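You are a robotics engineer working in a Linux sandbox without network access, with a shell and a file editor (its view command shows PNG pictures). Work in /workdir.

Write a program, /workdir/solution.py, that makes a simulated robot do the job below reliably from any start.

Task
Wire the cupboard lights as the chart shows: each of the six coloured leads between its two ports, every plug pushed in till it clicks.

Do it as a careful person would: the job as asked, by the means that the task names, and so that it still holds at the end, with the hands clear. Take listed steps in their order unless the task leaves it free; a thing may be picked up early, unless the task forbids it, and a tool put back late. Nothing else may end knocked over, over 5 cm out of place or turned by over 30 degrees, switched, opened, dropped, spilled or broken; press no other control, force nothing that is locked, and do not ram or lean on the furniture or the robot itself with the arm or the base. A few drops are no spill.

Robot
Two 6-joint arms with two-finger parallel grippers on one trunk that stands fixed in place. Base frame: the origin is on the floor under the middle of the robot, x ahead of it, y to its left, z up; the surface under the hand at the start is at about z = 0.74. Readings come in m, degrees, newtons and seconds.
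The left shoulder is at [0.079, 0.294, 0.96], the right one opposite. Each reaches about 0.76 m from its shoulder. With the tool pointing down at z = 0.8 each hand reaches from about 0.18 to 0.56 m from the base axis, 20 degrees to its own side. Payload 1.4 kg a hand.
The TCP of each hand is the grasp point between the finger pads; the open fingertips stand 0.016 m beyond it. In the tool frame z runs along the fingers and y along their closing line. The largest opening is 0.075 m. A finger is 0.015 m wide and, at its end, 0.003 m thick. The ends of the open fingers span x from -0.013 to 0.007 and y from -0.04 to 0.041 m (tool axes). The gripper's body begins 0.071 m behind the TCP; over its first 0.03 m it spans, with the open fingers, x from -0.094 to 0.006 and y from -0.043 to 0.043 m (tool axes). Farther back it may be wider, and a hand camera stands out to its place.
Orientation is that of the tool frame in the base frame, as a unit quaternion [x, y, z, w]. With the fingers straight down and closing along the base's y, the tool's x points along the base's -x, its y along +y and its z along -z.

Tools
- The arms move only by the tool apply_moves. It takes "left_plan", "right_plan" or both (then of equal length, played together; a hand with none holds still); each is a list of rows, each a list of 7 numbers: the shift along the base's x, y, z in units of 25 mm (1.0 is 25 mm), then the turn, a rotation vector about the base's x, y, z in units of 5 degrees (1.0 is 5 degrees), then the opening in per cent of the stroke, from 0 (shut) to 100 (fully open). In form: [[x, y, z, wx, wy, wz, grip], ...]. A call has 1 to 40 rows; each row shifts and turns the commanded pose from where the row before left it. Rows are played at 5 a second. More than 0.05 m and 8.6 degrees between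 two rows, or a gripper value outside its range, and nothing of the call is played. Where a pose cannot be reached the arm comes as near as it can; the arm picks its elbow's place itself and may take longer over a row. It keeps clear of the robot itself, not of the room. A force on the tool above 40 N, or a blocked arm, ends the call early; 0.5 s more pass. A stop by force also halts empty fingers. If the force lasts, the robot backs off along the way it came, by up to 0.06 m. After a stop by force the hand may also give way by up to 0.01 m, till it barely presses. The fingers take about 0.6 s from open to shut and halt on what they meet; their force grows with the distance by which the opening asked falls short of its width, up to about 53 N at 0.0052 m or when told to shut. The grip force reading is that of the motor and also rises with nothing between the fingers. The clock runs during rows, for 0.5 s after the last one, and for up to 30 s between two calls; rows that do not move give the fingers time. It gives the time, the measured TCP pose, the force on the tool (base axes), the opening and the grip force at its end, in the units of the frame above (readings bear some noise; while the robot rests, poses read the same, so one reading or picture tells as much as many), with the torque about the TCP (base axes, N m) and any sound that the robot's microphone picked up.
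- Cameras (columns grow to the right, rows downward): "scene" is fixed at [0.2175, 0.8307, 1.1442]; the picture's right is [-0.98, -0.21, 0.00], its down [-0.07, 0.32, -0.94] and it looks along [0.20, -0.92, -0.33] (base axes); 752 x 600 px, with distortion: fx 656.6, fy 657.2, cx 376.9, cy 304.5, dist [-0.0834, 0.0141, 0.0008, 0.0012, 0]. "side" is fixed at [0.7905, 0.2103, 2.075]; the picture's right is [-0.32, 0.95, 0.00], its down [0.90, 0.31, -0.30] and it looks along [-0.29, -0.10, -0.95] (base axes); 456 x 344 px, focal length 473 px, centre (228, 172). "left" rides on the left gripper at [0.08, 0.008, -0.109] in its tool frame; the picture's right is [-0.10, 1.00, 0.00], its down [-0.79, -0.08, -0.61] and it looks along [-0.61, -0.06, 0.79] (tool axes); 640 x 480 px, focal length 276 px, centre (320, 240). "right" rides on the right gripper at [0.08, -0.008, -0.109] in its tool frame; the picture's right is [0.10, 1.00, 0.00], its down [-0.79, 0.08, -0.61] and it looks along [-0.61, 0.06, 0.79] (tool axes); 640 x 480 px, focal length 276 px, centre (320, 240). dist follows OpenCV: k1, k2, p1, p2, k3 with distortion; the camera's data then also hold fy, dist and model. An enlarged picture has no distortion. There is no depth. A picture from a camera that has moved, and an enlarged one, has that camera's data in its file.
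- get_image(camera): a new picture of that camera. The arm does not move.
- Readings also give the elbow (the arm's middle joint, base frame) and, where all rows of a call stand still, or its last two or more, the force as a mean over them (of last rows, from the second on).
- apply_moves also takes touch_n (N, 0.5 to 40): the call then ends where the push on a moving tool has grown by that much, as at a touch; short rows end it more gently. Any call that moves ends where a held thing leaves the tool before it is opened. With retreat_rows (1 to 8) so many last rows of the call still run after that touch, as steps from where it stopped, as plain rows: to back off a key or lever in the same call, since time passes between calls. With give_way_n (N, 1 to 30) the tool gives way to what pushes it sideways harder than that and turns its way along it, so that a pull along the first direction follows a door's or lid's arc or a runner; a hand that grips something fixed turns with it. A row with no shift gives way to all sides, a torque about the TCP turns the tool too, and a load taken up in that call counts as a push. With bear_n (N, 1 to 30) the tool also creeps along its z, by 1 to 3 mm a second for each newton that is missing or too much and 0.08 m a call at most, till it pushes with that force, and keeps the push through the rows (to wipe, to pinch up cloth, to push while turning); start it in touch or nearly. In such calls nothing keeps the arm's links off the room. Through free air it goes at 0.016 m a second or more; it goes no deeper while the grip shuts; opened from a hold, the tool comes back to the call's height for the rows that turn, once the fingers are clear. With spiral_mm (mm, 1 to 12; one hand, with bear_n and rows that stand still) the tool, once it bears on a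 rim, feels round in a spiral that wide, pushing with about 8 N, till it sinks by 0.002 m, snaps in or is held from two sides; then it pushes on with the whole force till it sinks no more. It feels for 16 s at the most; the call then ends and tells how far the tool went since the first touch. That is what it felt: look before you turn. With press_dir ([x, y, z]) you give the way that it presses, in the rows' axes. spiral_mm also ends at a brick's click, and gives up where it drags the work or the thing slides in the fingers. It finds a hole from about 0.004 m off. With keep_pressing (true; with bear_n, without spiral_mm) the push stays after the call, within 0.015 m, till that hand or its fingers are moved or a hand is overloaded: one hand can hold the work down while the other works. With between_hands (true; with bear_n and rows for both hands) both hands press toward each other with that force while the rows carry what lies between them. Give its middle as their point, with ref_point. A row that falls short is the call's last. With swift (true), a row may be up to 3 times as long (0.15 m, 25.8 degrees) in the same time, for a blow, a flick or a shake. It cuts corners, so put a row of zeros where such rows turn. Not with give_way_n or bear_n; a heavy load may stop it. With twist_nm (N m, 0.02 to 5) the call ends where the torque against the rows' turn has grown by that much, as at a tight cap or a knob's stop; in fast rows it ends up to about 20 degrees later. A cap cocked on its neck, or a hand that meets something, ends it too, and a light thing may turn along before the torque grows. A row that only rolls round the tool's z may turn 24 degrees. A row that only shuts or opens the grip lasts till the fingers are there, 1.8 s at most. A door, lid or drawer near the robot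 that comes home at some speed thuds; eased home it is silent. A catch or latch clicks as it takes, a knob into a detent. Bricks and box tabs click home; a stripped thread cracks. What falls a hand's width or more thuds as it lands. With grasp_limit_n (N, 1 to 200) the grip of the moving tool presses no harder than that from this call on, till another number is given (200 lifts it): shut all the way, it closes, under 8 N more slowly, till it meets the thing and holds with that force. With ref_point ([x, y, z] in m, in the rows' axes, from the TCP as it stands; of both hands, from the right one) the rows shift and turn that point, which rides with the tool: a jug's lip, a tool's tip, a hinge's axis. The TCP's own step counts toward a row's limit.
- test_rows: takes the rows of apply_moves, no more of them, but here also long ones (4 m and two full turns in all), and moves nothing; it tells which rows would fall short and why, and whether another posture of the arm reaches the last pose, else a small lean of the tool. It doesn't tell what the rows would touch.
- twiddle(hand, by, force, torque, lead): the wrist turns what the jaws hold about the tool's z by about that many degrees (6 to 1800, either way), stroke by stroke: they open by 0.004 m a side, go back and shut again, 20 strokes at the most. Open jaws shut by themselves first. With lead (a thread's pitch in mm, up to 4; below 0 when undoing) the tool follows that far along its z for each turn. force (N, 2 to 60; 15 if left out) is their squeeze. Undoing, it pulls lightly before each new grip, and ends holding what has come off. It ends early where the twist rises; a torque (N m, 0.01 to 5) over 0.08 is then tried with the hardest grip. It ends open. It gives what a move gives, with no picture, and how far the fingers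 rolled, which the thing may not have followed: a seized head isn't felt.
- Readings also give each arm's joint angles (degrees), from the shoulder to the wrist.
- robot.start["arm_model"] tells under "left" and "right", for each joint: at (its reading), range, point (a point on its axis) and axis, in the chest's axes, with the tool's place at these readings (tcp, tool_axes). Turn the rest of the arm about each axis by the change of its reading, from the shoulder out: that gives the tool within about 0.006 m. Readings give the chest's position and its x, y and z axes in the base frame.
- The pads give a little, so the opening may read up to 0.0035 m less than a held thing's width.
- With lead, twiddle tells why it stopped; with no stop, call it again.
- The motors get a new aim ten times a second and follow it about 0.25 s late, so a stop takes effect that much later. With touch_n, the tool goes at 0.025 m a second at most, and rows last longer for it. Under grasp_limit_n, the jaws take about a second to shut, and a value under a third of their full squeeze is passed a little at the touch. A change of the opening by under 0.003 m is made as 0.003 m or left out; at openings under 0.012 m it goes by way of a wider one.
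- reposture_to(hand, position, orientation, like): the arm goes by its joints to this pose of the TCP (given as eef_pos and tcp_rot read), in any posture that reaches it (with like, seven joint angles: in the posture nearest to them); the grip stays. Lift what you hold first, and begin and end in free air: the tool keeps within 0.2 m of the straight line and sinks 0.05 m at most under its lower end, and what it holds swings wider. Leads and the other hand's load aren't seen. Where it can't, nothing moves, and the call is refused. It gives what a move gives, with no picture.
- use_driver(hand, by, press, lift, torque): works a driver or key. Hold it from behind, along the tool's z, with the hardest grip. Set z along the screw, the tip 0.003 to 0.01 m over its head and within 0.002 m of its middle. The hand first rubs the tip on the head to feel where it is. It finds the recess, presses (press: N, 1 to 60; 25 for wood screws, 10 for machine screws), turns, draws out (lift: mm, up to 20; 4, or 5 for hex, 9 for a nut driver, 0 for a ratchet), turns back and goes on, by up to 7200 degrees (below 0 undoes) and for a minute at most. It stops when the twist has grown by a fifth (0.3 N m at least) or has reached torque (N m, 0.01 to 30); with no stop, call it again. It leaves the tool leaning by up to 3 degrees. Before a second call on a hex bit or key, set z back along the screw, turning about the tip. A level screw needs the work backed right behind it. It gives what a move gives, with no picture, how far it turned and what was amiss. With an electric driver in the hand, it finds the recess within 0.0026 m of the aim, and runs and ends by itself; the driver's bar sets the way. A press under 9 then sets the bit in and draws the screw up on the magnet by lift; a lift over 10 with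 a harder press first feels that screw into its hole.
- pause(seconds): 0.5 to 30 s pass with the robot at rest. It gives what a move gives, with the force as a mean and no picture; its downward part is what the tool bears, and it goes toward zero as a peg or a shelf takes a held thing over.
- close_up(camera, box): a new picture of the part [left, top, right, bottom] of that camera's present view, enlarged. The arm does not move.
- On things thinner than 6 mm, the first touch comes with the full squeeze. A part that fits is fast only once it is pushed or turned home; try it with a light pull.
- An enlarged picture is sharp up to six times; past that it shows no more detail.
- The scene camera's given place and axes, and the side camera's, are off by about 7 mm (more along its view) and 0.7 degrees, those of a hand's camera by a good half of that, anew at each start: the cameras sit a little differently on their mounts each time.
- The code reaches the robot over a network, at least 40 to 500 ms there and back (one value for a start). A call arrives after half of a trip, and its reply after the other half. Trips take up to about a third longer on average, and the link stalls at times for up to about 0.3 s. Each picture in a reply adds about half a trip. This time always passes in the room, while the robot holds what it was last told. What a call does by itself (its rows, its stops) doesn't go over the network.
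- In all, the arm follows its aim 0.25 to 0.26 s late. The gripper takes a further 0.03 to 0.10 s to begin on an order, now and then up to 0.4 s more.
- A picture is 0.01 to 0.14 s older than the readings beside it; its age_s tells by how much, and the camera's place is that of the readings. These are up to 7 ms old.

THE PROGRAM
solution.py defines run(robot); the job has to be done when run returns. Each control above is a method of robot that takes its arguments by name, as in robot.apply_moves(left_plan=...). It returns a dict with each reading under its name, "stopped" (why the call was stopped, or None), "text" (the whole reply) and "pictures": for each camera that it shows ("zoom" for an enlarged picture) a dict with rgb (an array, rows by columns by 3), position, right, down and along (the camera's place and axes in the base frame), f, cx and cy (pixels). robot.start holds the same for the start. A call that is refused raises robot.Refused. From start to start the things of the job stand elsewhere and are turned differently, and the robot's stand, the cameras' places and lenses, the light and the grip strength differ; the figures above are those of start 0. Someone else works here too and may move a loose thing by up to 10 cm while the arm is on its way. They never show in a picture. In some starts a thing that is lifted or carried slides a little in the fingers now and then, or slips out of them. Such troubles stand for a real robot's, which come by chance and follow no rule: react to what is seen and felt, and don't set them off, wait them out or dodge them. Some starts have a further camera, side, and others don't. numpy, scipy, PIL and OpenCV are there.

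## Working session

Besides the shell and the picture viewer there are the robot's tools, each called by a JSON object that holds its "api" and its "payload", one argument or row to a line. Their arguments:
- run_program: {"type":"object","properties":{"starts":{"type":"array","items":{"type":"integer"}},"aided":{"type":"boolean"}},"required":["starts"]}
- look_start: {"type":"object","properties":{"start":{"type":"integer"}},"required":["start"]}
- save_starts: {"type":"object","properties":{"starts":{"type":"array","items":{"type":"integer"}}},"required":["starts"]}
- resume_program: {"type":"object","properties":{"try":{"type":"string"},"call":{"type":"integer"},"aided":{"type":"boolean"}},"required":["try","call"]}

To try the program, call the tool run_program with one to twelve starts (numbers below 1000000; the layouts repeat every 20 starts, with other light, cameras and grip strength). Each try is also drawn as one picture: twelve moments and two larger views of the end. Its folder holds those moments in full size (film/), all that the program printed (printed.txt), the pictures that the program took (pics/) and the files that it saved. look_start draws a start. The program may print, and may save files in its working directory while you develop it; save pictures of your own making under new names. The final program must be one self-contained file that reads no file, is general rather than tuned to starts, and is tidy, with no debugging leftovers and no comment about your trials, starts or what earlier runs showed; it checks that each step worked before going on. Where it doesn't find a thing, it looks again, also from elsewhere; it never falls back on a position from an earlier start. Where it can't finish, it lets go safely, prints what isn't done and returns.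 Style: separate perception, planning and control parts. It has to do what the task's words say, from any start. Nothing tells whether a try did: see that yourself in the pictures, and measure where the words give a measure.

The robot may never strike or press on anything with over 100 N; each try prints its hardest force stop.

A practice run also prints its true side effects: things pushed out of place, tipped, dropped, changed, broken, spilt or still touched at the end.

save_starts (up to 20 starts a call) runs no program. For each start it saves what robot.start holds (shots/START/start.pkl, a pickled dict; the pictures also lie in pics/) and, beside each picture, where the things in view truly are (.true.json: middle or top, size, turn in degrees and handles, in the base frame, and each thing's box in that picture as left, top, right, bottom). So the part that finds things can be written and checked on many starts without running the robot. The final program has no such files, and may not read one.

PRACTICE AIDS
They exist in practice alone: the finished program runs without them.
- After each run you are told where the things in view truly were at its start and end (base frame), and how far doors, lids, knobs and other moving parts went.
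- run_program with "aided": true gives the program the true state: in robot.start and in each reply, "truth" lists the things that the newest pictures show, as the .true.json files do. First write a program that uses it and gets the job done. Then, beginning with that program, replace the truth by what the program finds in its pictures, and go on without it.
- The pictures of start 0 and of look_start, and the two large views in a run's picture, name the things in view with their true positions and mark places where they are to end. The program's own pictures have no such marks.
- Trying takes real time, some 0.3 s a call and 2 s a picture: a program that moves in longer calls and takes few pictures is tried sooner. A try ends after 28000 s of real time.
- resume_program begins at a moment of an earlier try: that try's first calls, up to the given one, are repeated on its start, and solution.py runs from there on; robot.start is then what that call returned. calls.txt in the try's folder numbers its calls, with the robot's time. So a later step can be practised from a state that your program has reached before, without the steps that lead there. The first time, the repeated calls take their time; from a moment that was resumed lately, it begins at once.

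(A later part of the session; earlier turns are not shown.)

View /workdir/v/m_scene0.png

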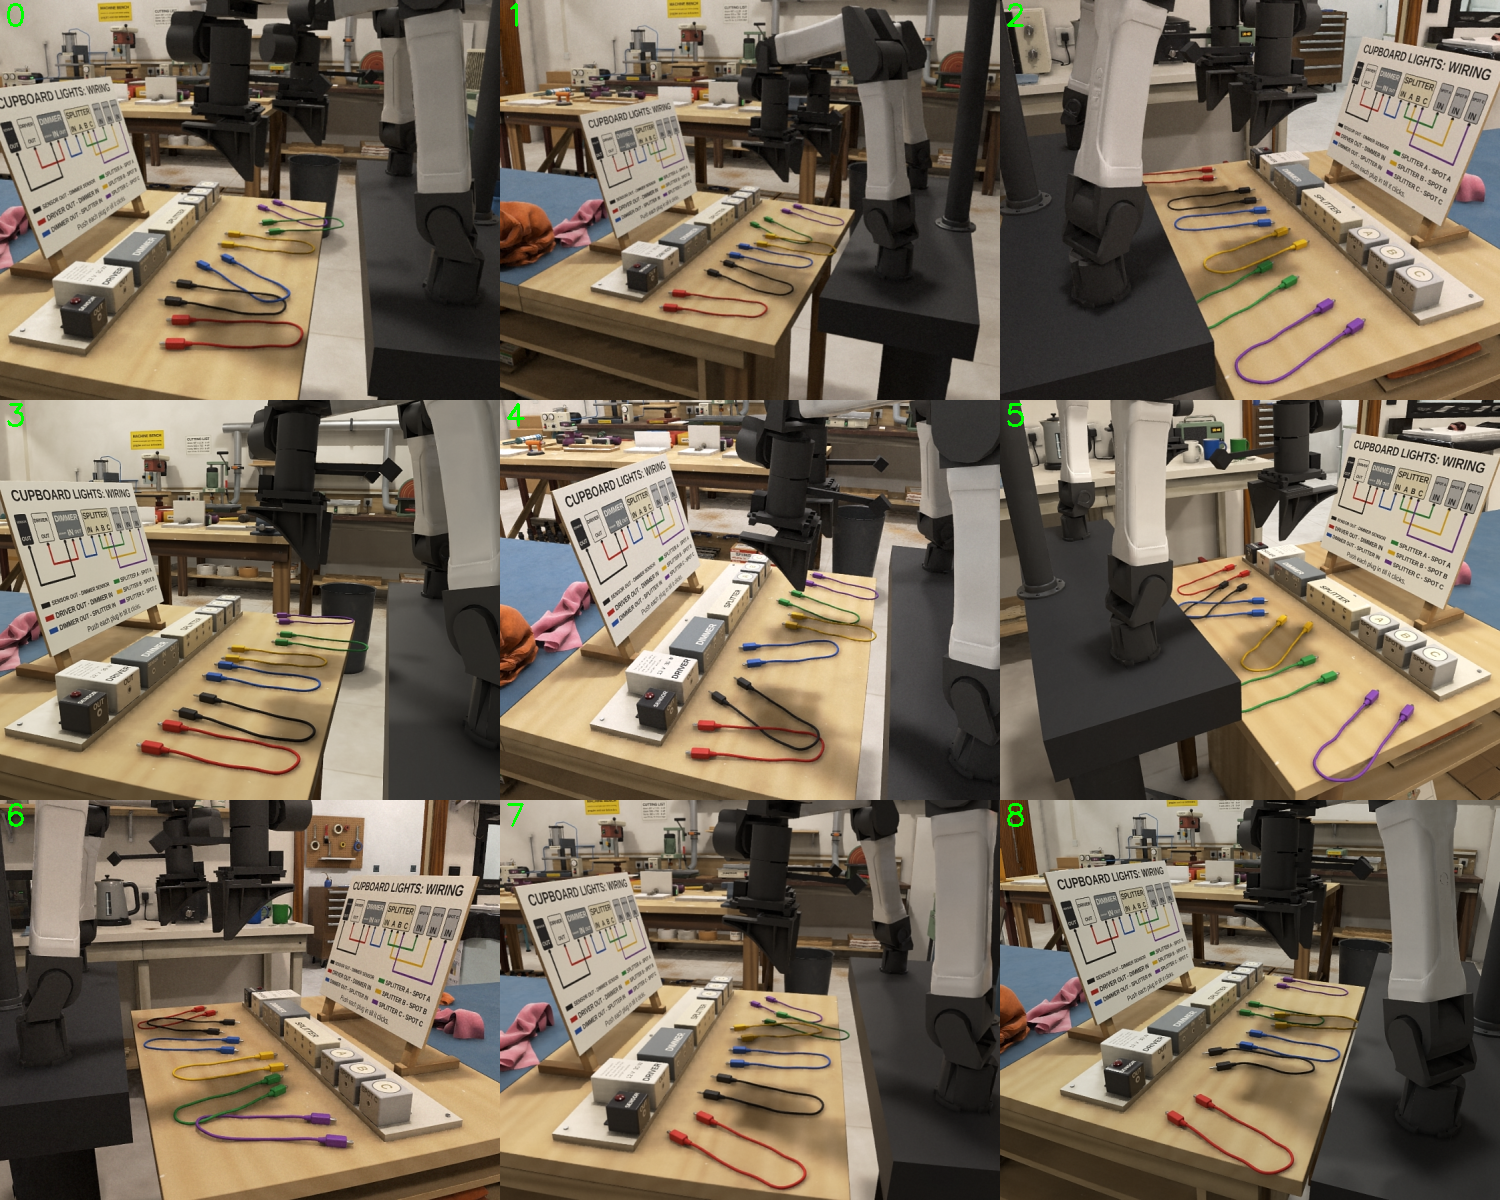

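View /workdir/v/m_left0.png

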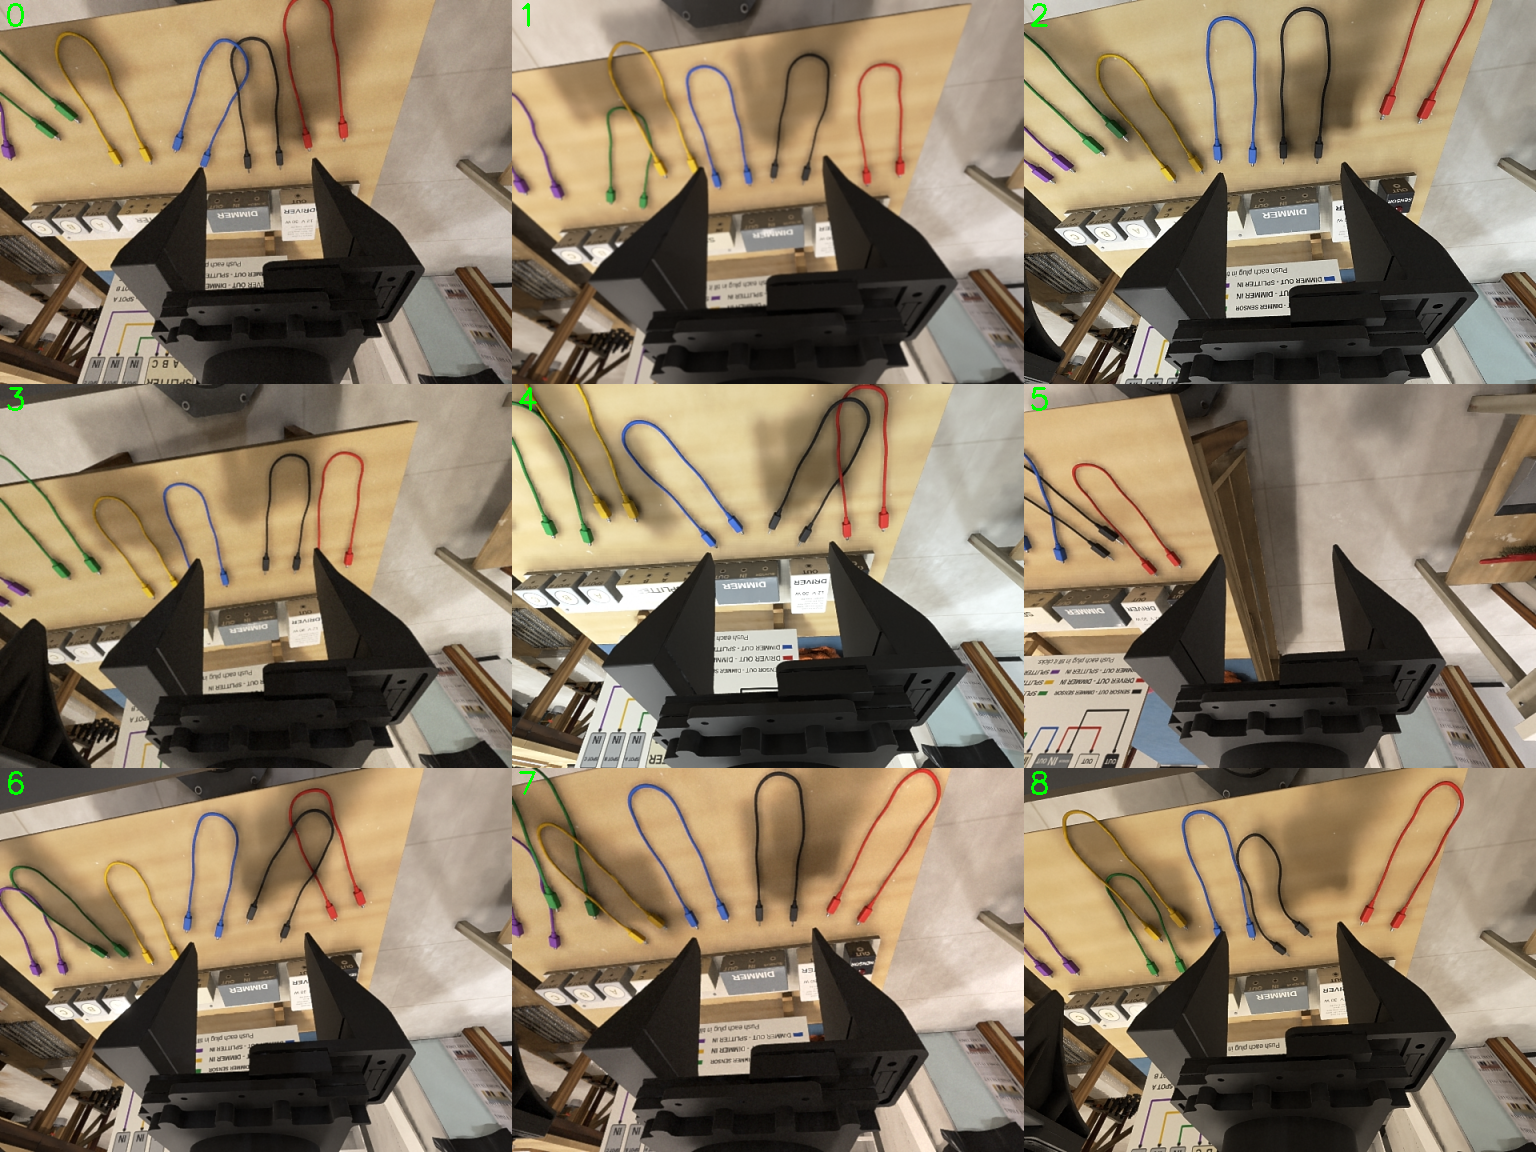

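View /workdir/v/m_side1.png

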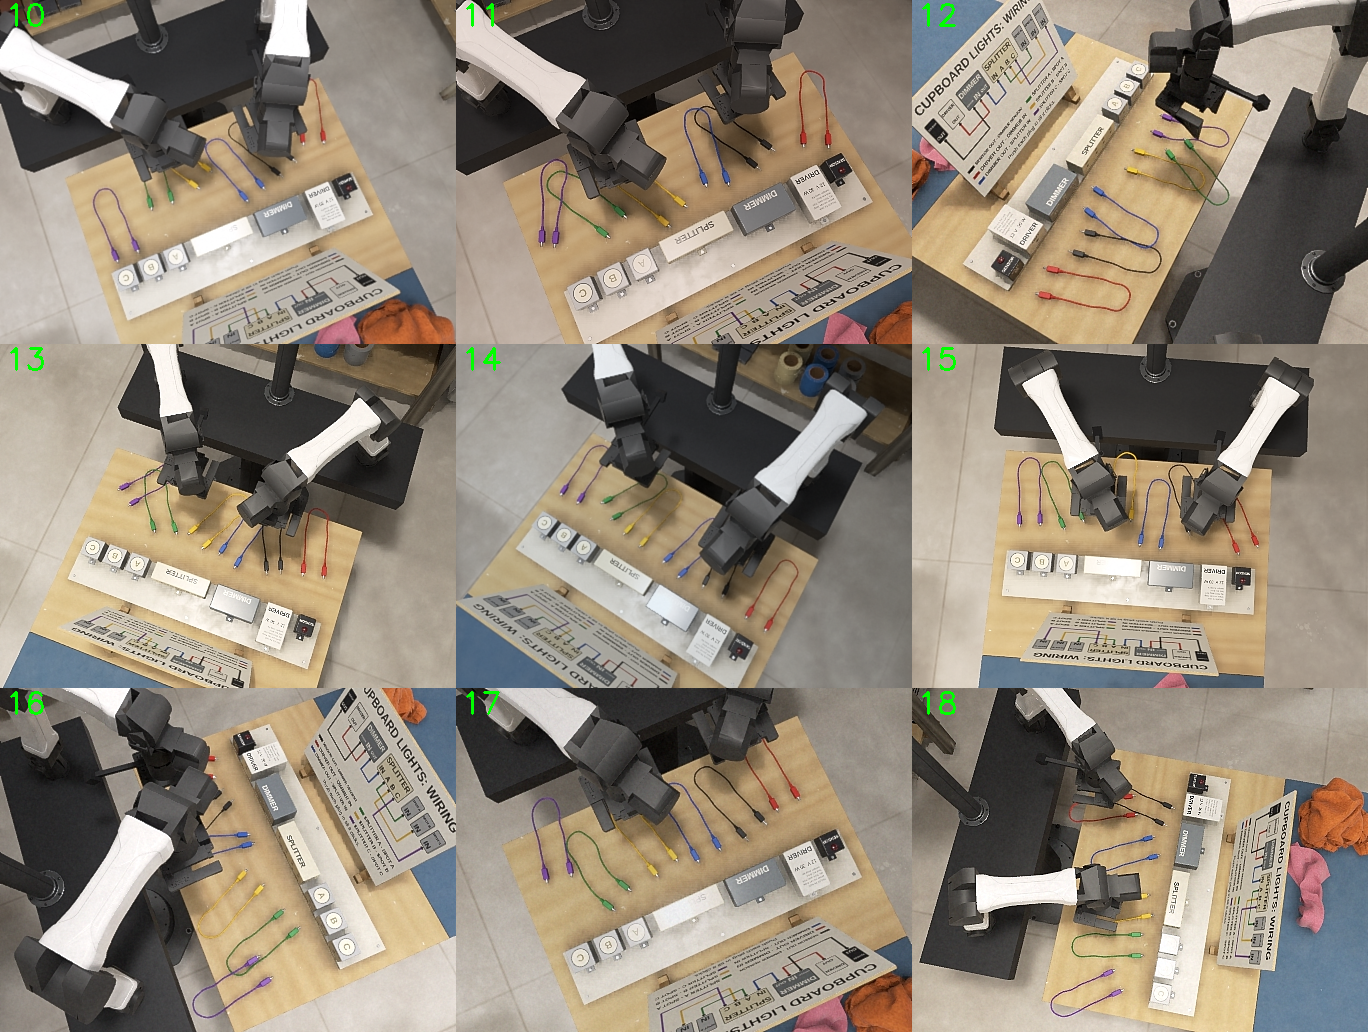

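```bash
cd /workdir; python3 -c "
import json,glob,pickle
names=set()
for s in range(20):
    T={}
    for f in glob.glob(f'shots/{s}/pics/*.true.json'):
        for t in json.load(open(f))['things']:
            names.add(t['name'])
            T[(t['name'],tuple(t['centre']))]=t
    d=pickle.load(open(f'shots/{s}/start.pkl','rb'))
    print(s,list(d['pictures']),d['left_eef_pos'],d['right_eef_pos'],'f',d['pictures']['left']['f'],d['pictures']['right']['f'], d['chest position'])
    print('   ',' '.join(f\"{k[0][:3]}({k[1][0]:.2f},{k[1][1]:.2f},{k[1][2]:.3f},{t['yaw']+90:.0f})\" for k,t in sorted(T.items(),key=lambda kv:-kv[0][1][1]) if 'plug' in k[0]))
print(names)
"
cat > solution.py <<'E'
import numpy as np, cv2, pickle
def run(robot):
    print([m for m in dir(robot) if not m.startswith('_')])
    s=robot.start
    print(s.get('truth'))
    r=robot.close_up(camera='scene',box=[0,100,240,400])
    print(r['text']); print({k:(v.shape if k=='rgb' else v) for k,v in r['pictures']['zoom'].items()})
    r=robot.close_up(camera='left',box=[240,150,440,300])
    print(r['text']); print({k:(v.shape if k=='rgb' else v) for k,v in r['pictures']['zoom'].items()})
    r=robot.close_up(camera='left',box=[300,150,406,230])
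    print({k:(v.shape if k=='rgb' else v) for k,v in r['pictures']['zoom'].items()})
    r=robot.apply_moves(left_plan=[[0,0,-1,0,0,0,100]]*4)
    print(r['text']); print(r.keys(), r['pictures'].keys())
    r=robot.close_up(camera='left',box=[240,150,440,300])
    print(r.keys())
E
```

```text
0 ['scene', 'right', 'left', 'side'] [0.3364, 0.2052, 0.9858] [0.2573, -0.0858, 0.9858] f 276.2 276.2 [0.0001, 0.0001, 0.96]
    red(0.42,0.33,0.746,13) red(0.44,0.27,0.746,13) bla(0.47,0.22,0.746,2) bla(0.47,0.16,0.747,-3) blu(0.46,0.09,0.746,-31) blu(0.42,0.05,0.746,-33) yel(0.44,-0.02,0.746,1) yel(0.44,-0.08,0.746,1) gre(0.35,-0.12,0.746,26) gre(0.38,-0.17,0.747,24)
1 ['scene', 'right', 'left', 'side'] [0.2975, 0.1487, 0.9863] [0.262, -0.0787, 0.9854] f 276.2 276.2 [0.0, 0.0, 0.9601]
    red(0.47,0.38,0.746,12) red(0.48,0.33,0.746,12) bla(0.46,0.21,0.746,-14) bla(0.45,0.15,0.746,-14) blu(0.45,0.10,0.746,0) blu(0.45,0.04,0.746,0) yel(0.41,0.01,0.746,2) yel(0.41,-0.05,0.747,1) gre(0.48,-0.12,0.746,-29) gre(0.46,-0.17,0.746,-30)
2 ['scene', 'right', 'left', 'side'] [0.3147, 0.1075, 0.9867] [0.3118, -0.1222, 0.9863] f 276.2 276.2 [0.0, 0.0, 0.9601]
    red(0.37,0.32,0.746,-14) red(0.36,0.26,0.746,-14) bla(0.42,0.16,0.746,-8) bla(0.41,0.10,0.746,-8) blu(0.41,0.04,0.746,-14) blu(0.40,-0.02,0.746,-14) yel(0.41,-0.06,0.746,12) yel(0.43,-0.12,0.746,12) gre(0.33,-0.17,0.746,20) gre(0.35,-0.22,0.746,20)
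3 ['scene', 'right', 'left', 'side'] [0.2651, 0.0701, 0.9865] [0.3012, -0.1397, 0.9854] f 276.2 276.2 [-0.0002, 0.0001, 0.9599]
    red(0.45,0.25,0.746,0) red(0.45,0.19,0.746,0) bla(0.45,0.15,0.746,-9) bla(0.44,0.09,0.746,-9) blu(0.46,0.00,0.746,-1) blu(0.46,-0.06,0.746,-1) yel(0.46,-0.09,0.746,7) yel(0.46,-0.15,0.746,7) gre(0.38,-0.22,0.746,2) gre(0.39,-0.28,0.746,2)
4 ['scene', 'right', 'left', 'side'] [0.3102, 0.1146, 0.9873] [0.2987, -0.148, 0.986] f 276.2 276.2 [0.0001, 0.0001, 0.9601]
    red(0.42,0.28,0.746,13) red(0.44,0.22,0.747,11) bla(0.44,0.15,0.746,-27) bla(0.41,0.10,0.746,-28) blu(0.41,0.03,0.746,27) blu(0.44,-0.02,0.746,25) yel(0.37,-0.14,0.746,-4) yel(0.36,-0.18,0.746,-3) gre(0.41,-0.24,0.746,-21) gre(0.39,-0.30,0.746,-21)
5 ['scene', 'right', 'left', 'side'] [0.2952, 0.4057, 0.9857] [0.3247, -0.2222, 0.9856] f 276.2 276.2 [0.0001, -0.0001, 0.9598]
    red(0.43,0.18,0.746,16) red(0.45,0.12,0.746,16) bla(0.37,0.09,0.746,33) bla(0.40,0.05,0.747,27) blu(0.40,-0.04,0.746,-25) blu(0.37,-0.09,0.746,-24) yel(0.40,-0.14,0.746,33) yel(0.43,-0.19,0.746,33) gre(0.36,-0.30,0.746,2) gre(0.37,-0.36,0.746,2)
6 ['scene', 'right', 'left', 'side'] [0.2622, 0.0848, 1.0068] [0.3201, -0.2297, 1.0135] f 276.2 276.2 [0.0001, 0.0002, 0.9601]
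    red(0.37,0.26,0.746,24) red(0.39,0.21,0.746,22) bla(0.42,0.12,0.746,-23) bla(0.37,0.07,0.746,-29) blu(0.39,-0.00,0.746,-25) blu(0.37,-0.06,0.746,-25) yel(0.43,-0.11,0.746,-1) yel(0.43,-0.17,0.746,0) gre(0.41,-0.21,0.746,17) gre(0.40,-0.26,0.747,27)
7 ['scene', 'right', 'left', 'side'] [0.3001, 0.142, 0.9857] [0.3145, -0.1129, 0.9861] f 276.2 276.2 [0.0001, -0.0001, 0.96]
    red(0.43,0.29,0.746,-25) red(0.41,0.24,0.746,-25) bla(0.42,0.17,0.746,-9) bla(0.41,0.11,0.746,-9) blu(0.40,0.05,0.746,7) blu(0.40,-0.01,0.746,7) yel(0.40,-0.07,0.746,27) yel(0.42,-0.13,0.746,28) gre(0.36,-0.17,0.746,-23) gre(0.33,-0.23,0.746,-23)
8 ['scene', 'right', 'left', 'side'] [0.2632, 0.0711, 0.9869] [0.2935, -0.1586, 0.9861] f 276.2 276.2 [-0.0, -0.0, 0.9598]
    red(0.40,0.27,0.746,-20) red(0.38,0.21,0.746,-20) bla(0.40,0.10,0.746,39) bla(0.43,0.05,0.746,39) blu(0.38,0.01,0.746,0) blu(0.38,-0.05,0.746,0) yel(0.34,-0.12,0.746,18) gre(0.45,-0.15,0.746,-2) yel(0.36,-0.17,0.747,18) gre(0.45,-0.21,0.746,-2)
9 ['scene', 'right', 'left', 'side'] [0.3053, 0.1322, 0.986] [0.3348, -0.2106, 0.9861] f 276.2 276.2 [0.0, 0.0001, 0.9599]
    red(0.39,0.22,0.746,8) red(0.40,0.16,0.746,8) bla(0.47,0.12,0.746,1) bla(0.47,0.06,0.746,1) blu(0.47,-0.01,0.746,-11) blu(0.46,-0.07,0.746,-11) yel(0.44,-0.14,0.746,-23) yel(0.41,-0.19,0.746,-23) gre(0.40,-0.25,0.746,10) gre(0.41,-0.31,0.747,11)
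10 ['scene', 'right', 'left', 'side'] [0.2982, 0.1479, 1.0076] [0.2646, -0.0715, 0.986] f 276.2 276.2 [0.0, 0.0001, 0.9599]
    red(0.36,0.35,0.746,-18) red(0.34,0.29,0.746,-18) bla(0.38,0.24,0.746,30) bla(0.41,0.18,0.746,28) blu(0.42,0.13,0.746,17) blu(0.43,0.07,0.746,17) yel(0.32,0.00,0.746,32) yel(0.35,-0.05,0.746,31) gre(0.36,-0.12,0.746,-5) gre(0.35,-0.18,0.746,-5)
11 ['scene', 'right', 'left', 'side'] [0.3017, 0.1435, 0.9861] [0.3159, -0.1085, 0.9859] f 276.2 276.2 [0.0, -0.0002, 0.9599]
    red(0.44,0.37,0.746,-28) red(0.41,0.32,0.746,-28) bla(0.39,0.23,0.746,26) bla(0.41,0.17,0.746,23) blu(0.42,0.10,0.746,-8) blu(0.40,0.05,0.746,-7) yel(0.42,-0.02,0.746,25) yel(0.45,-0.08,0.746,25) gre(0.38,-0.16,0.746,23) gre(0.41,-0.21,0.746,27)
12 ['scene', 'right', 'left', 'side'] [0.253, 0.4712, 1.0321] [0.2969, -0.146, 0.9853] f 276.2 276.2 [0.0001, 0.0, 0.96]
    red(0.46,0.30,0.746,17) red(0.48,0.24,0.746,17) bla(0.45,0.18,0.746,13) bla(0.45,0.12,0.747,16) blu(0.48,0.08,0.746,-11) blu(0.49,0.02,0.746,-8) yel(0.44,-0.07,0.746,10) yel(0.45,-0.13,0.746,10) gre(0.38,-0.16,0.746,-27) gre(0.34,-0.22,0.747,-28)
13 ['scene', 'right', 'left', 'side'] [0.317, 0.106, 0.9874] [0.3108, -0.1228, 0.9856] f 276.2 276.2 [-0.0001, 0.0, 0.9599]
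    red(0.40,0.30,0.746,12) red(0.41,0.24,0.746,12) bla(0.42,0.17,0.746,20) bla(0.44,0.13,0.746,23) blu(0.46,0.05,0.746,-10) blu(0.43,-0.00,0.746,-14) yel(0.44,-0.05,0.746,-26) yel(0.41,-0.10,0.746,-26) gre(0.42,-0.16,0.746,38) gre(0.44,-0.22,0.746,38)
14 ['scene', 'right', 'left', 'side'] [0.3121, 0.2429, 0.985] [0.2682, -0.0528, 0.9854] f 276.2 276.2 [-0.0001, 0.0, 0.96]
    red(0.43,0.43,0.746,-3) red(0.42,0.37,0.746,-3) bla(0.41,0.28,0.746,5) bla(0.41,0.22,0.746,5) blu(0.43,0.16,0.746,-14) blu(0.41,0.10,0.746,-14) yel(0.41,0.01,0.746,-8) yel(0.40,-0.05,0.746,-9) gre(0.39,-0.10,0.746,-27) gre(0.36,-0.15,0.746,-28)
15 ['scene', 'right', 'left', 'side'] [0.3054, 0.1403, 0.9866] [0.3174, -0.1089, 0.9862] f 276.2 276.2 [-0.0, -0.0, 0.9601]
    red(0.41,0.33,0.746,25) red(0.43,0.27,0.746,25) bla(0.36,0.18,0.746,22) bla(0.39,0.13,0.746,22) blu(0.43,0.05,0.746,-6) blu(0.43,-0.01,0.746,-6) yel(0.36,-0.04,0.746,0) yel(0.36,-0.10,0.746,0) gre(0.37,-0.19,0.746,27) gre(0.40,-0.24,0.746,27)
16 ['scene', 'right', 'left', 'side'] [0.2645, 0.0671, 0.9871] [0.2469, -0.118, 1.0268] f 276.2 276.2 [-0.0001, 0.0001, 0.9599]
    red(0.46,0.24,0.746,-27) red(0.43,0.19,0.746,-27) bla(0.44,0.12,0.746,24) bla(0.45,0.08,0.746,26) blu(0.46,-0.02,0.746,-20) blu(0.46,-0.05,0.746,-8) yel(0.41,-0.12,0.746,25) yel(0.43,-0.18,0.746,25) gre(0.46,-0.26,0.746,16) gre(0.47,-0.31,0.746,16)
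17 ['scene', 'right', 'left', 'side'] [0.2625, 0.0768, 0.9863] [0.3, -0.1441, 1.0255] f 276.2 276.2 [-0.0001, -0.0002, 0.96]
    red(0.42,0.23,0.746,4) red(0.42,0.17,0.746,4) bla(0.44,0.12,0.746,17) bla(0.46,0.06,0.746,17) blu(0.45,-0.00,0.746,5) blu(0.46,-0.06,0.746,5) yel(0.43,-0.11,0.746,14) yel(0.45,-0.17,0.746,14) gre(0.45,-0.25,0.746,28) gre(0.48,-0.30,0.746,28)
18 ['scene', 'right', 'left', 'side'] [0.2624, 0.0716, 0.9872] [0.3376, -0.2044, 0.9857] f 276.2 276.2 [0.0, -0.0002, 0.9601]
    red(0.36,0.17,0.747,18) bla(0.49,0.16,0.746,-14) red(0.38,0.11,0.746,17) bla(0.48,0.10,0.746,-17) blu(0.45,0.04,0.746,26) blu(0.47,-0.01,0.746,26) yel(0.47,-0.13,0.746,20) yel(0.49,-0.19,0.746,20) gre(0.47,-0.25,0.746,11) gre(0.48,-0.31,0.746,11)
19 ['scene', 'right', 'left', 'side'] [0.2578, 0.091, 1.0231] [0.3029, -0.137, 0.9853] f 276.2 276.2 [-0.0001, -0.0001, 0.9602]
    red(0.43,0.33,0.746,11) red(0.44,0.27,0.746,11) bla(0.50,0.17,0.746,-4) bla(0.49,0.11,0.746,-4) blu(0.49,0.03,0.746,3) blu(0.47,-0.02,0.746,4) yel(0.48,-0.07,0.747,-19) yel(0.45,-0.12,0.746,-10) gre(0.35,-0.17,0.746,20) gre(0.37,-0.22,0.746,20)
{'black lead', 'blue lead', 'blue plug', 'yellow lead', 'red plug', 'red lead', 'green plug', 'black plug', 'yellow plug', 'green lead', 'purple lead'}
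```

{"api": "run_program", "payload": {
  "starts": [0],
  "aided": true
}}

```text
start 0: the program ran to its end; ended at 2 s after 5 calls; force stops 0; side effects: none; picture: runs/003_start0/film.png
truly, at the start (base frame, m): red lead middle [0.323, 0.278, 0.743]; red plug middle [0.424, 0.331, 0.746], turned -77.0 degrees; red plug middle [0.437, 0.273, 0.746], turned -77.0 degrees; black lead middle [0.36, 0.193, 0.744]; black plug middle [0.471, 0.224, 0.746], turned -88.0 degrees; black plug middle [0.473, 0.164, 0.747], turned -93.0 degrees; blue lead middle [0.35, 0.129, 0.744]; blue plug middle [0.46, 0.086, 0.746], turned -121.0 degrees; blue plug middle [0.42, 0.047, 0.746], turned -123.0 degrees; yellow lead middle [0.328, -0.052, 0.743]; yellow plug middle [0.437, -0.021, 0.746], turned -89.0 degrees; yellow plug middle [0.438, -0.081, 0.746], turned -89.0 degrees; green lead middle [0.263, -0.192, 0.744]; green plug middle [0.349, -0.117, 0.746], turned -64.0 degrees; green plug middle [0.375, -0.172, 0.747], turned -66.0 degrees; purple lead middle [0.298, -0.241, 0.743]
truly, at the end (base frame, m): red lead middle [0.323, 0.278, 0.743]; red plug middle [0.424, 0.331, 0.746], turned -77.0 degrees; red plug middle [0.437, 0.273, 0.746], turned -77.0 degrees; black lead middle [0.36, 0.193, 0.744]; black plug middle [0.471, 0.224, 0.746], turned -88.0 degrees; black plug middle [0.473, 0.164, 0.747], turned -93.0 degrees; blue lead middle [0.35, 0.129, 0.744]; blue plug middle [0.46, 0.086, 0.746], turned -121.0 degrees; blue plug middle [0.42, 0.047, 0.746], turned -123.0 degrees; yellow lead middle [0.328, -0.052, 0.743]; yellow plug middle [0.437, -0.021, 0.746], turned -89.0 degrees; yellow plug middle [0.438, -0.081, 0.746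], turned -89.0 degrees; green lead middle [0.263, -0.192, 0.744]; green plug middle [0.349, -0.117, 0.746], turned -64.0 degrees; green plug middle [0.375, -0.172, 0.747], turned -66.0 degrees; purple lead middle [0.298, -0.241, 0.743]
', 'centre': [0.375, -0.172, 0.747], 'size': [0.013, 0.013, 0.048], 'yaw': -66.0, 'tilt': 89, 'foot_top_z': [0.74, 0.754]}, {'name': 'purple lead', 'centre': [0.298, -0.241, 0.743], 'corners': [[0.254, -0.185, 0.742], [0.234, -0.226, 0.742], [0.355, -0.314, 0.746], [0.389, -0.264, 0.746]], 'top_z': 0.747}]
1.93 times; it has an f, cx and cy of its own
{'position': array([0.2175, 0.8307, 1.1442]), 'right': array([-0.9778, -0.2094,  0.    ]), 'down': array([-0.069 ,  0.3222, -0.9442]), 'along': array([ 0.1977, -0.9232, -0.3295]), 'f': 1266.1, 'cx': 778.4, 'cy': 409.6, 'age_s': 0.123, 'rgb': (599, 752, 3)}
3.20 times; it has an f, cx and cy of its own
{'position': array([0.2561, 0.2116, 1.0952]), 'right': array([9.870e-02, 9.951e-01, 7.000e-04]), 'down': array([ 0.7898, -0.0789,  0.6084]), 'along': array([ 0.6054, -0.0595, -0.7937]), 'f': 883.8, 'cx': 256.0, 'cy': 288.0, 'age_s': 0.104, 'rgb': (480, 640, 3)}
{'position': array([0.2561, 0.2116, 1.0952]), 'right': array([9.870e-02, 9.951e-01, 7.000e-04]), 'down': array([ 0.7898, -0.0789,  0.6084]), 'along': array([ 0.6054, -0.0595, -0.7937]), 'f': 1657.1, 'cx': 122.0, 'cy': 540.0, 'age_s': 0.112, 'rgb': (480, 640, 3)}
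time: 2.2
left_eef_pos: [0.3368, 0.2051, 0.8904]
left_tcp_rot: [-0.001, 1.0, -0.001, 0.003]
left_ft_force: [-0.1, 0.4, 1.9]
left_ft_torque: [0.01, 0.06, 0.02]
left_finger_gap: 0.0749
left_grasp_force: 0.0
left_joint angles: [16.5, 16.4, 0.0, 106.4, 56.9, 90.0, 16.6]
left_elbow: [0.1512, 0.273, 1.2129]
right_eef_pos: [0.2573, -0.0859, 0.9858]
right_tcp_rot: [-0.003, 1.0, 0.002, -0.004]
right_ft_force: [0.1, 0.6, -0.8]
right_ft_torque: [0.01, 0.0, 0.02]
right_finger_gap: 0.0749
right_grasp_force: 0.1
right_joint angles: [41.3, 11.3, 0.0, 90.9, 78.0, 89.5, 41.1]
right_elbow: [0.1139, -0.253, 1.2191]
left joints allow a turn about the tool's z of: [140.0, -100.0]
chest position: [0.0001, 0.0001, 0.96]
chest axes: [[1.0, 0.0, 0.0], [0.0, 1.0, 0.0], [0.0, 0.0, 1.0]]
dict_keys(['stopped', 'text', 'time', 'left_eef_pos', 'left_tcp_rot', 'left_ft_force', 'left_ft_torque', 'left_finger_gap', 'left_grasp_force', 'left_joint angles', 'left_elbow', 'right_eef_pos', 'right_tcp_rot', 'right_ft_force', 'right_ft_torque', 'right_finger_gap', 'right_grasp_force', 'right_joint angles', 'right_elbow', "left joints allow a turn about the tool's z of", 'chest position', 'chest axes', 'truth', 'pictures']) dict_keys([])
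dict_keys(['stopped', 'text', '3.20 times; it has an f, cx and cy of its own', 'truth', 'pictures'])
```

```bash
cd /workdir; ls runs/003_start0 runs/003_start0/pics; head -c 600 runs/003_start0/printed.txt; cat runs/003_start0/calls.txt; python3 -c "
import cv2,numpy as np,glob
fs=sorted(glob.glob('runs/003_start0/pics/*zoom*.png'));print(fs)
ims=[cv2.imread(f) for f in fs]
ims=[cv2.resize(i,(752,600)) if k==0 else cv2.resize(i,(752,564)) for k,i in enumerate(ims)]
ims=[np.vstack([i,np.zeros((600-i.shape[0],752,3),np.uint8)]) for i in ims]
cv2.imwrite('v/a.png',np.vstack([np.hstack(ims[:2]),np.hstack(ims[2:4])]))"
```

```text
runs/003_start0:
calls.txt
film
film.png
pics
printed.txt
solution.py

runs/003_start0/pics:
000_left.json
000_left.png
000_right.json
000_right.png
000_scene.json
000_scene.png
000_side.json
000_side.png
001_zoom.json
001_zoom.png
002_zoom.json
002_zoom.png
003_zoom.json
003_zoom.png
005_zoom.json
005_zoom.png
['Refused', 'start']
[{'name': 'red lead', 'centre': [0.323, 0.278, 0.743], 'corners': [[0.403, 0.327, 0.746], [0.253, 0.284, 0.742], [0.257, 0.243, 0.742], [0.416, 0.268, 0.746]], 'top_z': 0.747}, {'name': 'red plug', 'centre': [0.424, 0.331, 0.746], 'size': [0.013, 0.013, 0.048], 'yaw': -77.0, 'tilt': 90, 'foot_top_z': [0.74, 0.753]}, {'name': 'red plug', 'centre': [0.437, 0.273, 0.746], 'size': [0.013, 0.013, 0.048], 'yaw': -77.0, 'tilt': 90, 'foot_top_z': [0.74, 0.753]}, {'name': 'black lead', 'centre': [0.36, 0.193, 0.744], 'corners': [[0.447, 0.223, 0.746], [0.292, 0.214, 0.742], [0.292,1 0.1 s close_up
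2 0.4 s close_up
3 0.6 s close_up
4 2.2 s apply_moves
5 2.3 s close_up
['runs/003_start0/pics/001_zoom.png', 'runs/003_start0/pics/002_zoom.png', 'runs/003_start0/pics/003_zoom.png', 'runs/003_start0/pics/005_zoom.png']
```

View /workdir/v/a.png

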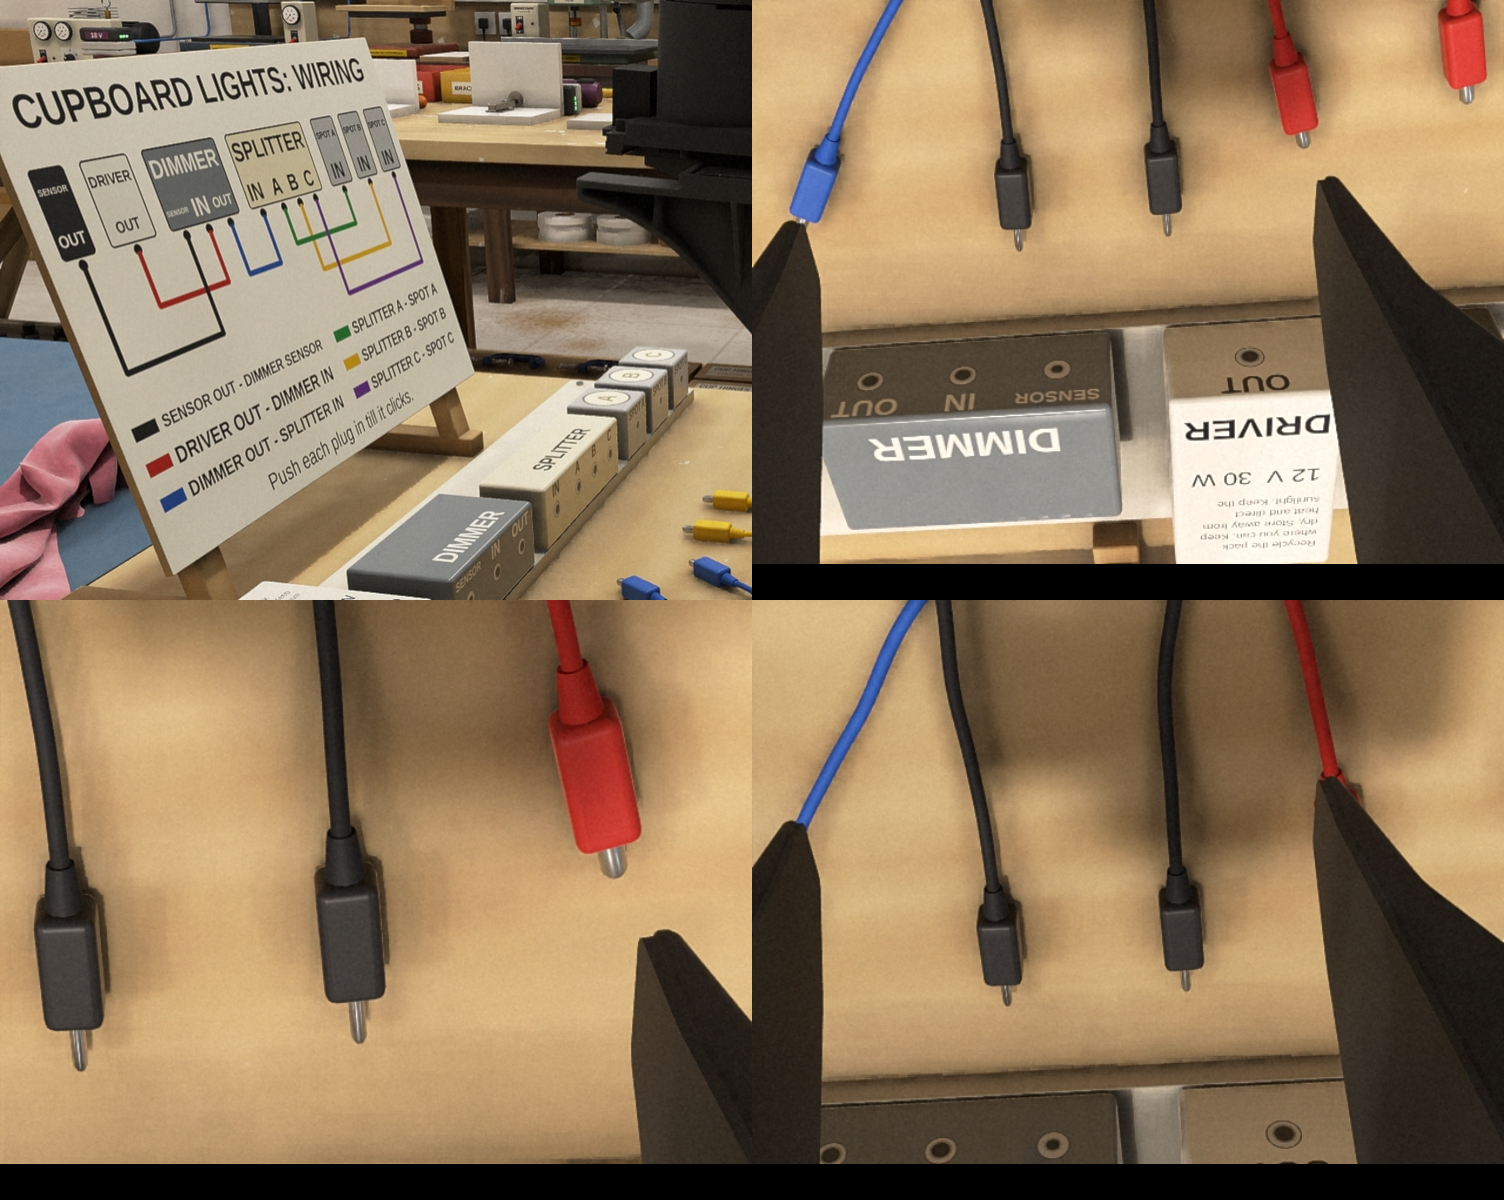

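```bash
cd /workdir; cat > lib0.py <<'E'
import numpy as np, cv2, pickle
from scipy.spatial.transform import Rotation as Rot
np.set_printoptions(precision=4,suppress=True,linewidth=200)
R0=np.diag([-1.,1,-1])
def toolR(yaw,pitch,roll=0):
    return Rot.from_euler('ZYX',[yaw,-pitch,roll],degrees=True).as_matrix()@R0
class Arm:
    def __init__(s,robot,side):
        s.r=robot;s.side=side;s.last=robot.start
        s.p=s.pos().copy();s.R=s.rot();s.g=100
    def pos(s): return np.array(s.last[s.side+'_eef_pos'])
    def rot(s): return Rot.from_quat(s.last[s.side+'_tcp_rot']).as_matrix()
    def rows(s,p,R,g,step=0.025,ang=6):
        d=np.array(p)-s.p; w=Rot.from_matrix(R@s.R.T).as_rotvec(degrees=True)
        n=int(max(1,np.ceil(np.linalg.norm(d)/step),np.ceil(np.linalg.norm(w)/ang)))
        s.p=np.array(p,float);s.R=R;s.g=g
        return [[*map(float,d/n/0.025),*map(float,w/n/5),float(g)]]*n
    def go(s,p,R=None,g=None,hold=0,step=0.025,quiet=False,**kw):
        rows=s.rows(p,s.R if R is None else R,s.g if g is None else g,step)+[[0,0,0,0,0,0,s.g]]*hold
        s.last=s.r.apply_moves(**{s.side+'_plan':rows},**kw)
        if not quiet: s.show()
        return s.last
    def show(s):
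        print(s.side[0],'cmd',s.p,'err mm',((s.pos()-s.p)*1e3).round(1),'deg',Rot.from_matrix(s.rot()@s.R.T).as_rotvec(degrees=True).round(1),'F',s.last[s.side+'_ft_force'],'gap',s.last[s.side+'_finger_gap'],s.last['stopped'] or '')
LOG=[]
def snap(a,box=None,cam=None,tag=''):
    cam=cam or a.side
    r=a.r.get_image(camera=cam) if box is None else a.r.close_up(camera=cam,box=box)
    p=r['pictures'][cam if box is None else 'zoom']
    LOG.append(dict(pic=p,side=a.side,cam=cam,box=box,tag=tag,read={k:v for k,v in a.last.items() if k!='pictures'},cmd=(a.p.copy(),a.R.copy())))
    return p
def save(): pickle.dump(LOG,open('log.pkl','wb'))
E
cat lib0.py - > solution.py <<'E'
def run(robot):
    L=Arm(robot,'left');Rr=Arm(robot,'right')
    snap(L,[230,0,470,290],'scene')
    Rr.go([0.25,-0.35,1.0])
    for y in (0.2,0.0,-0.1):
        L.go([0.40,y,0.88],toolR(0,25)); snap(L)
    L.go([0.48,0.15,0.80],toolR(0,25)); snap(L); snap(L,[200,120,440,300]); snap(L,[100,200,400,440],'scene')
    L.go([0.48,0.15,0.80],toolR(0,40),g=20,hold=3); snap(L); snap(L,[100,200,400,440],'scene')
    L.go([0.48,0.15,0.80],toolR(0,25),g=20,hold=3)
    for ax in range(3):
        for sg in (1,-1):
            for i in range(6):
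                d=np.zeros(3);d[ax]=sg*0.0015
                L.go(L.p+d)
    for i in range(3): L.go(L.p,hold=3)
    save()
E
```

```text
(no output)
```

{"api": "run_program", "payload": {
  "starts": [0]
}}

```text
start 0: the program ran to its end; ended at 53 s after 55 calls; force stops 0; side effects: none; picture: runs/004_start0/film.png
truly, at the start (base frame, m): red lead middle [0.323, 0.278, 0.743]; red plug middle [0.424, 0.331, 0.746], turned -77.0 degrees; red plug middle [0.437, 0.273, 0.746], turned -77.0 degrees; black lead middle [0.36, 0.193, 0.744]; black plug middle [0.471, 0.224, 0.746], turned -88.0 degrees; black plug middle [0.473, 0.164, 0.747], turned -93.0 degrees; blue lead middle [0.35, 0.129, 0.744]; blue plug middle [0.46, 0.086, 0.746], turned -121.0 degrees; blue plug middle [0.42, 0.047, 0.746], turned -123.0 degrees; yellow lead middle [0.328, -0.052, 0.743]; yellow plug middle [0.437, -0.021, 0.746], turned -89.0 degrees; yellow plug middle [0.438, -0.081, 0.746], turned -89.0 degrees; green lead middle [0.263, -0.192, 0.744]; green plug middle [0.349, -0.117, 0.746], turned -64.0 degrees; green plug middle [0.375, -0.172, 0.747], turned -66.0 degrees; purple lead middle [0.298, -0.241, 0.743]
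truly, at the end (base frame, m): red lead middle [0.323, 0.278, 0.743]; red plug middle [0.424, 0.331, 0.746], turned -77.0 degrees; red plug middle [0.437, 0.273, 0.746], turned -77.0 degrees; black lead middle [0.36, 0.193, 0.744]; black plug middle [0.471, 0.224, 0.746], turned -88.0 degrees; black plug middle [0.473, 0.164, 0.747], turned -93.0 degrees; blue lead middle [0.35, 0.129, 0.744]; blue plug middle [0.46, 0.086, 0.746], turned -121.0 degrees; blue plug middle [0.42, 0.047, 0.746], turned -123.0 degrees; yellow lead middle [0.328, -0.052, 0.743]; yellow plug middle [0.437, -0.021, 0.746], turned -89.0 degrees; yellow plug middle [0.438, -0.081, 0.746], turned -89.0 degrees; green lead middle [0.263, -0.192, 0.744]; green plug middle [0.349, -0.117, 0.746], turned -64.0 degrees; green plug middle [0.375, -0.172, 0.747], turned -66.0 degrees; purple lead middle [0.298, -0.241, 0.743]
 0.8 0.3] F [2.7, -1.6, -0.8] gap 0.0151 
l cmd [0.48  0.156 0.8  ] err mm [-1.2 -0.8 -6.6] deg [0.3 0.8 0.3] F [3.5, -1.9, -0.9] gap 0.0151 
l cmd [0.48   0.1575 0.8   ] err mm [-1.4 -0.6 -7.1] deg [0.3 0.8 0.3] F [3.8, -2.2, -0.6] gap 0.0151 
l cmd [0.48  0.159 0.8  ] err mm [-1.4 -0.4 -6.6] deg [0.3 0.8 0.3] F [0.8, -1.3, -0.6] gap 0.0151 
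l cmd [0.48   0.1575 0.8   ] err mm [-1.4  0.9 -6.5] deg [0.3 0.8 0.3] F [1.6, -0.2, 0.1] gap 0.0151 
l cmd [0.48  0.156 0.8  ] err mm [-1.6  1.8 -6.4] deg [0.3 0.8 0.2] F [0.0, -0.6, 0.1] gap 0.0151 
l cmd [0.48   0.1545 0.8   ] err mm [-1.9  2.2 -6. ] deg [0.3 0.6 0.1] F [1.4, -0.5, -2.0] gap 0.0151 
l cmd [0.48  0.153 0.8  ] err mm [-2.   3.5 -6.1] deg [ 0.4  0.6 -0. ] F [1.2, -0.7, -1.3] gap 0.0151 
l cmd [0.48   0.1515 0.8   ] err mm [-2.4  3.3 -6.2] deg [ 0.4  0.6 -0. ] F [0.7, 0.3, -1.0] gap 0.0151 
l cmd [0.48 0.15 0.8 ] err mm [-2.8  3.5 -6.2] deg [ 0.2  0.6 -0.1] F [-1.8, 2.2, -0.4] gap 0.0151 
l cmd [0.48   0.15   0.8015] err mm [-2.5  2.6 -6.8] deg [ 0.1  0.6 -0.1] F [-1.6, 2.0, -1.1] gap 0.0151 
l cmd [0.48  0.15  0.803] err mm [-2.4  2.6 -8.1] deg [ 0.1  0.6 -0.1] F [0.4, 0.2, -2.1] gap 0.0151 
l cmd [0.48   0.15   0.8045] err mm [-2.8  2.9 -9.4] deg [ 0.2  0.7 -0.1] F [2.4, -1.1, -3.2] gap 0.0151 
l cmd [0.48  0.15  0.806] err mm [ -3.9   2.8 -10.1] deg [ 0.2  0.9 -0.1] F [0.5, 0.2, -2.1] gap 0.0151 
l cmd [0.48   0.15   0.8075] err mm [ -4.    3.2 -10.3] deg [ 0.2  0.9 -0.1] F [0.0, 0.2, -2.8] gap 0.0151 
l cmd [0.48  0.15  0.809] err mm [-3.1  2.9 -9.4] deg [ 0.2  0.9 -0.1] F [1.3, -0.5, -1.9] gap 0.0151 
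l cmd [0.48   0.15   0.8075] err mm [-3.1  2.8 -8.1] deg [ 0.2  0.9 -0.1] F [0.3, 0.4, -1.2] gap 0.0151 
l cmd [0.48  0.15  0.806] err mm [-3.1  2.7 -6.5] deg [ 0.2  0.9 -0.1] F [0.7, -0.6, -0.7] gap 0.0151 
l cmd [0.48   0.15   0.8045] err mm [-3.1  2.6 -5. ] deg [ 0.2  0.9 -0.1] F [0.6, 0.7, -0.3] gap 0.0151 
l cmd [0.48  0.15  0.803] err mm [-2.5  2.  -3.4] deg [ 0.2  0.7 -0.1] F [0.2, 0.9, 0.1] gap 0.0151 
l cmd [0.48   0.15   0.8015] err mm [-1.7  2.  -2.1] deg [ 0.2  0.5 -0.1] F [0.7, 0.3, 0.1] gap 0.0151 
l cmd [0.48 0.15 0.8 ] err mm [-1.3  1.7 -0.5] deg [ 0.1  0.4 -0.1] F [1.3, -0.6, 0.2] gap 0.0151 
l cmd [0.48 0.15 0.8 ] err mm [-0.4  1.6 -0.1] deg [ 0.1  0.2 -0.1] F [0.5, 0.1, -0.4] gap 0.0151 
l cmd [0.48 0.15 0.8 ] err mm [-0.4  1.6 -0.1] deg [ 0.1  0.2 -0.1] F [1.1, 0.8, -0.2] gap 0.0151 
l cmd [0.48 0.15 0.8 ] err mm [-0.4  1.5 -0.1] deg [ 0.1  0.2 -0.1] F [0.9, 0.7, 0.6] gap 0.0151
```

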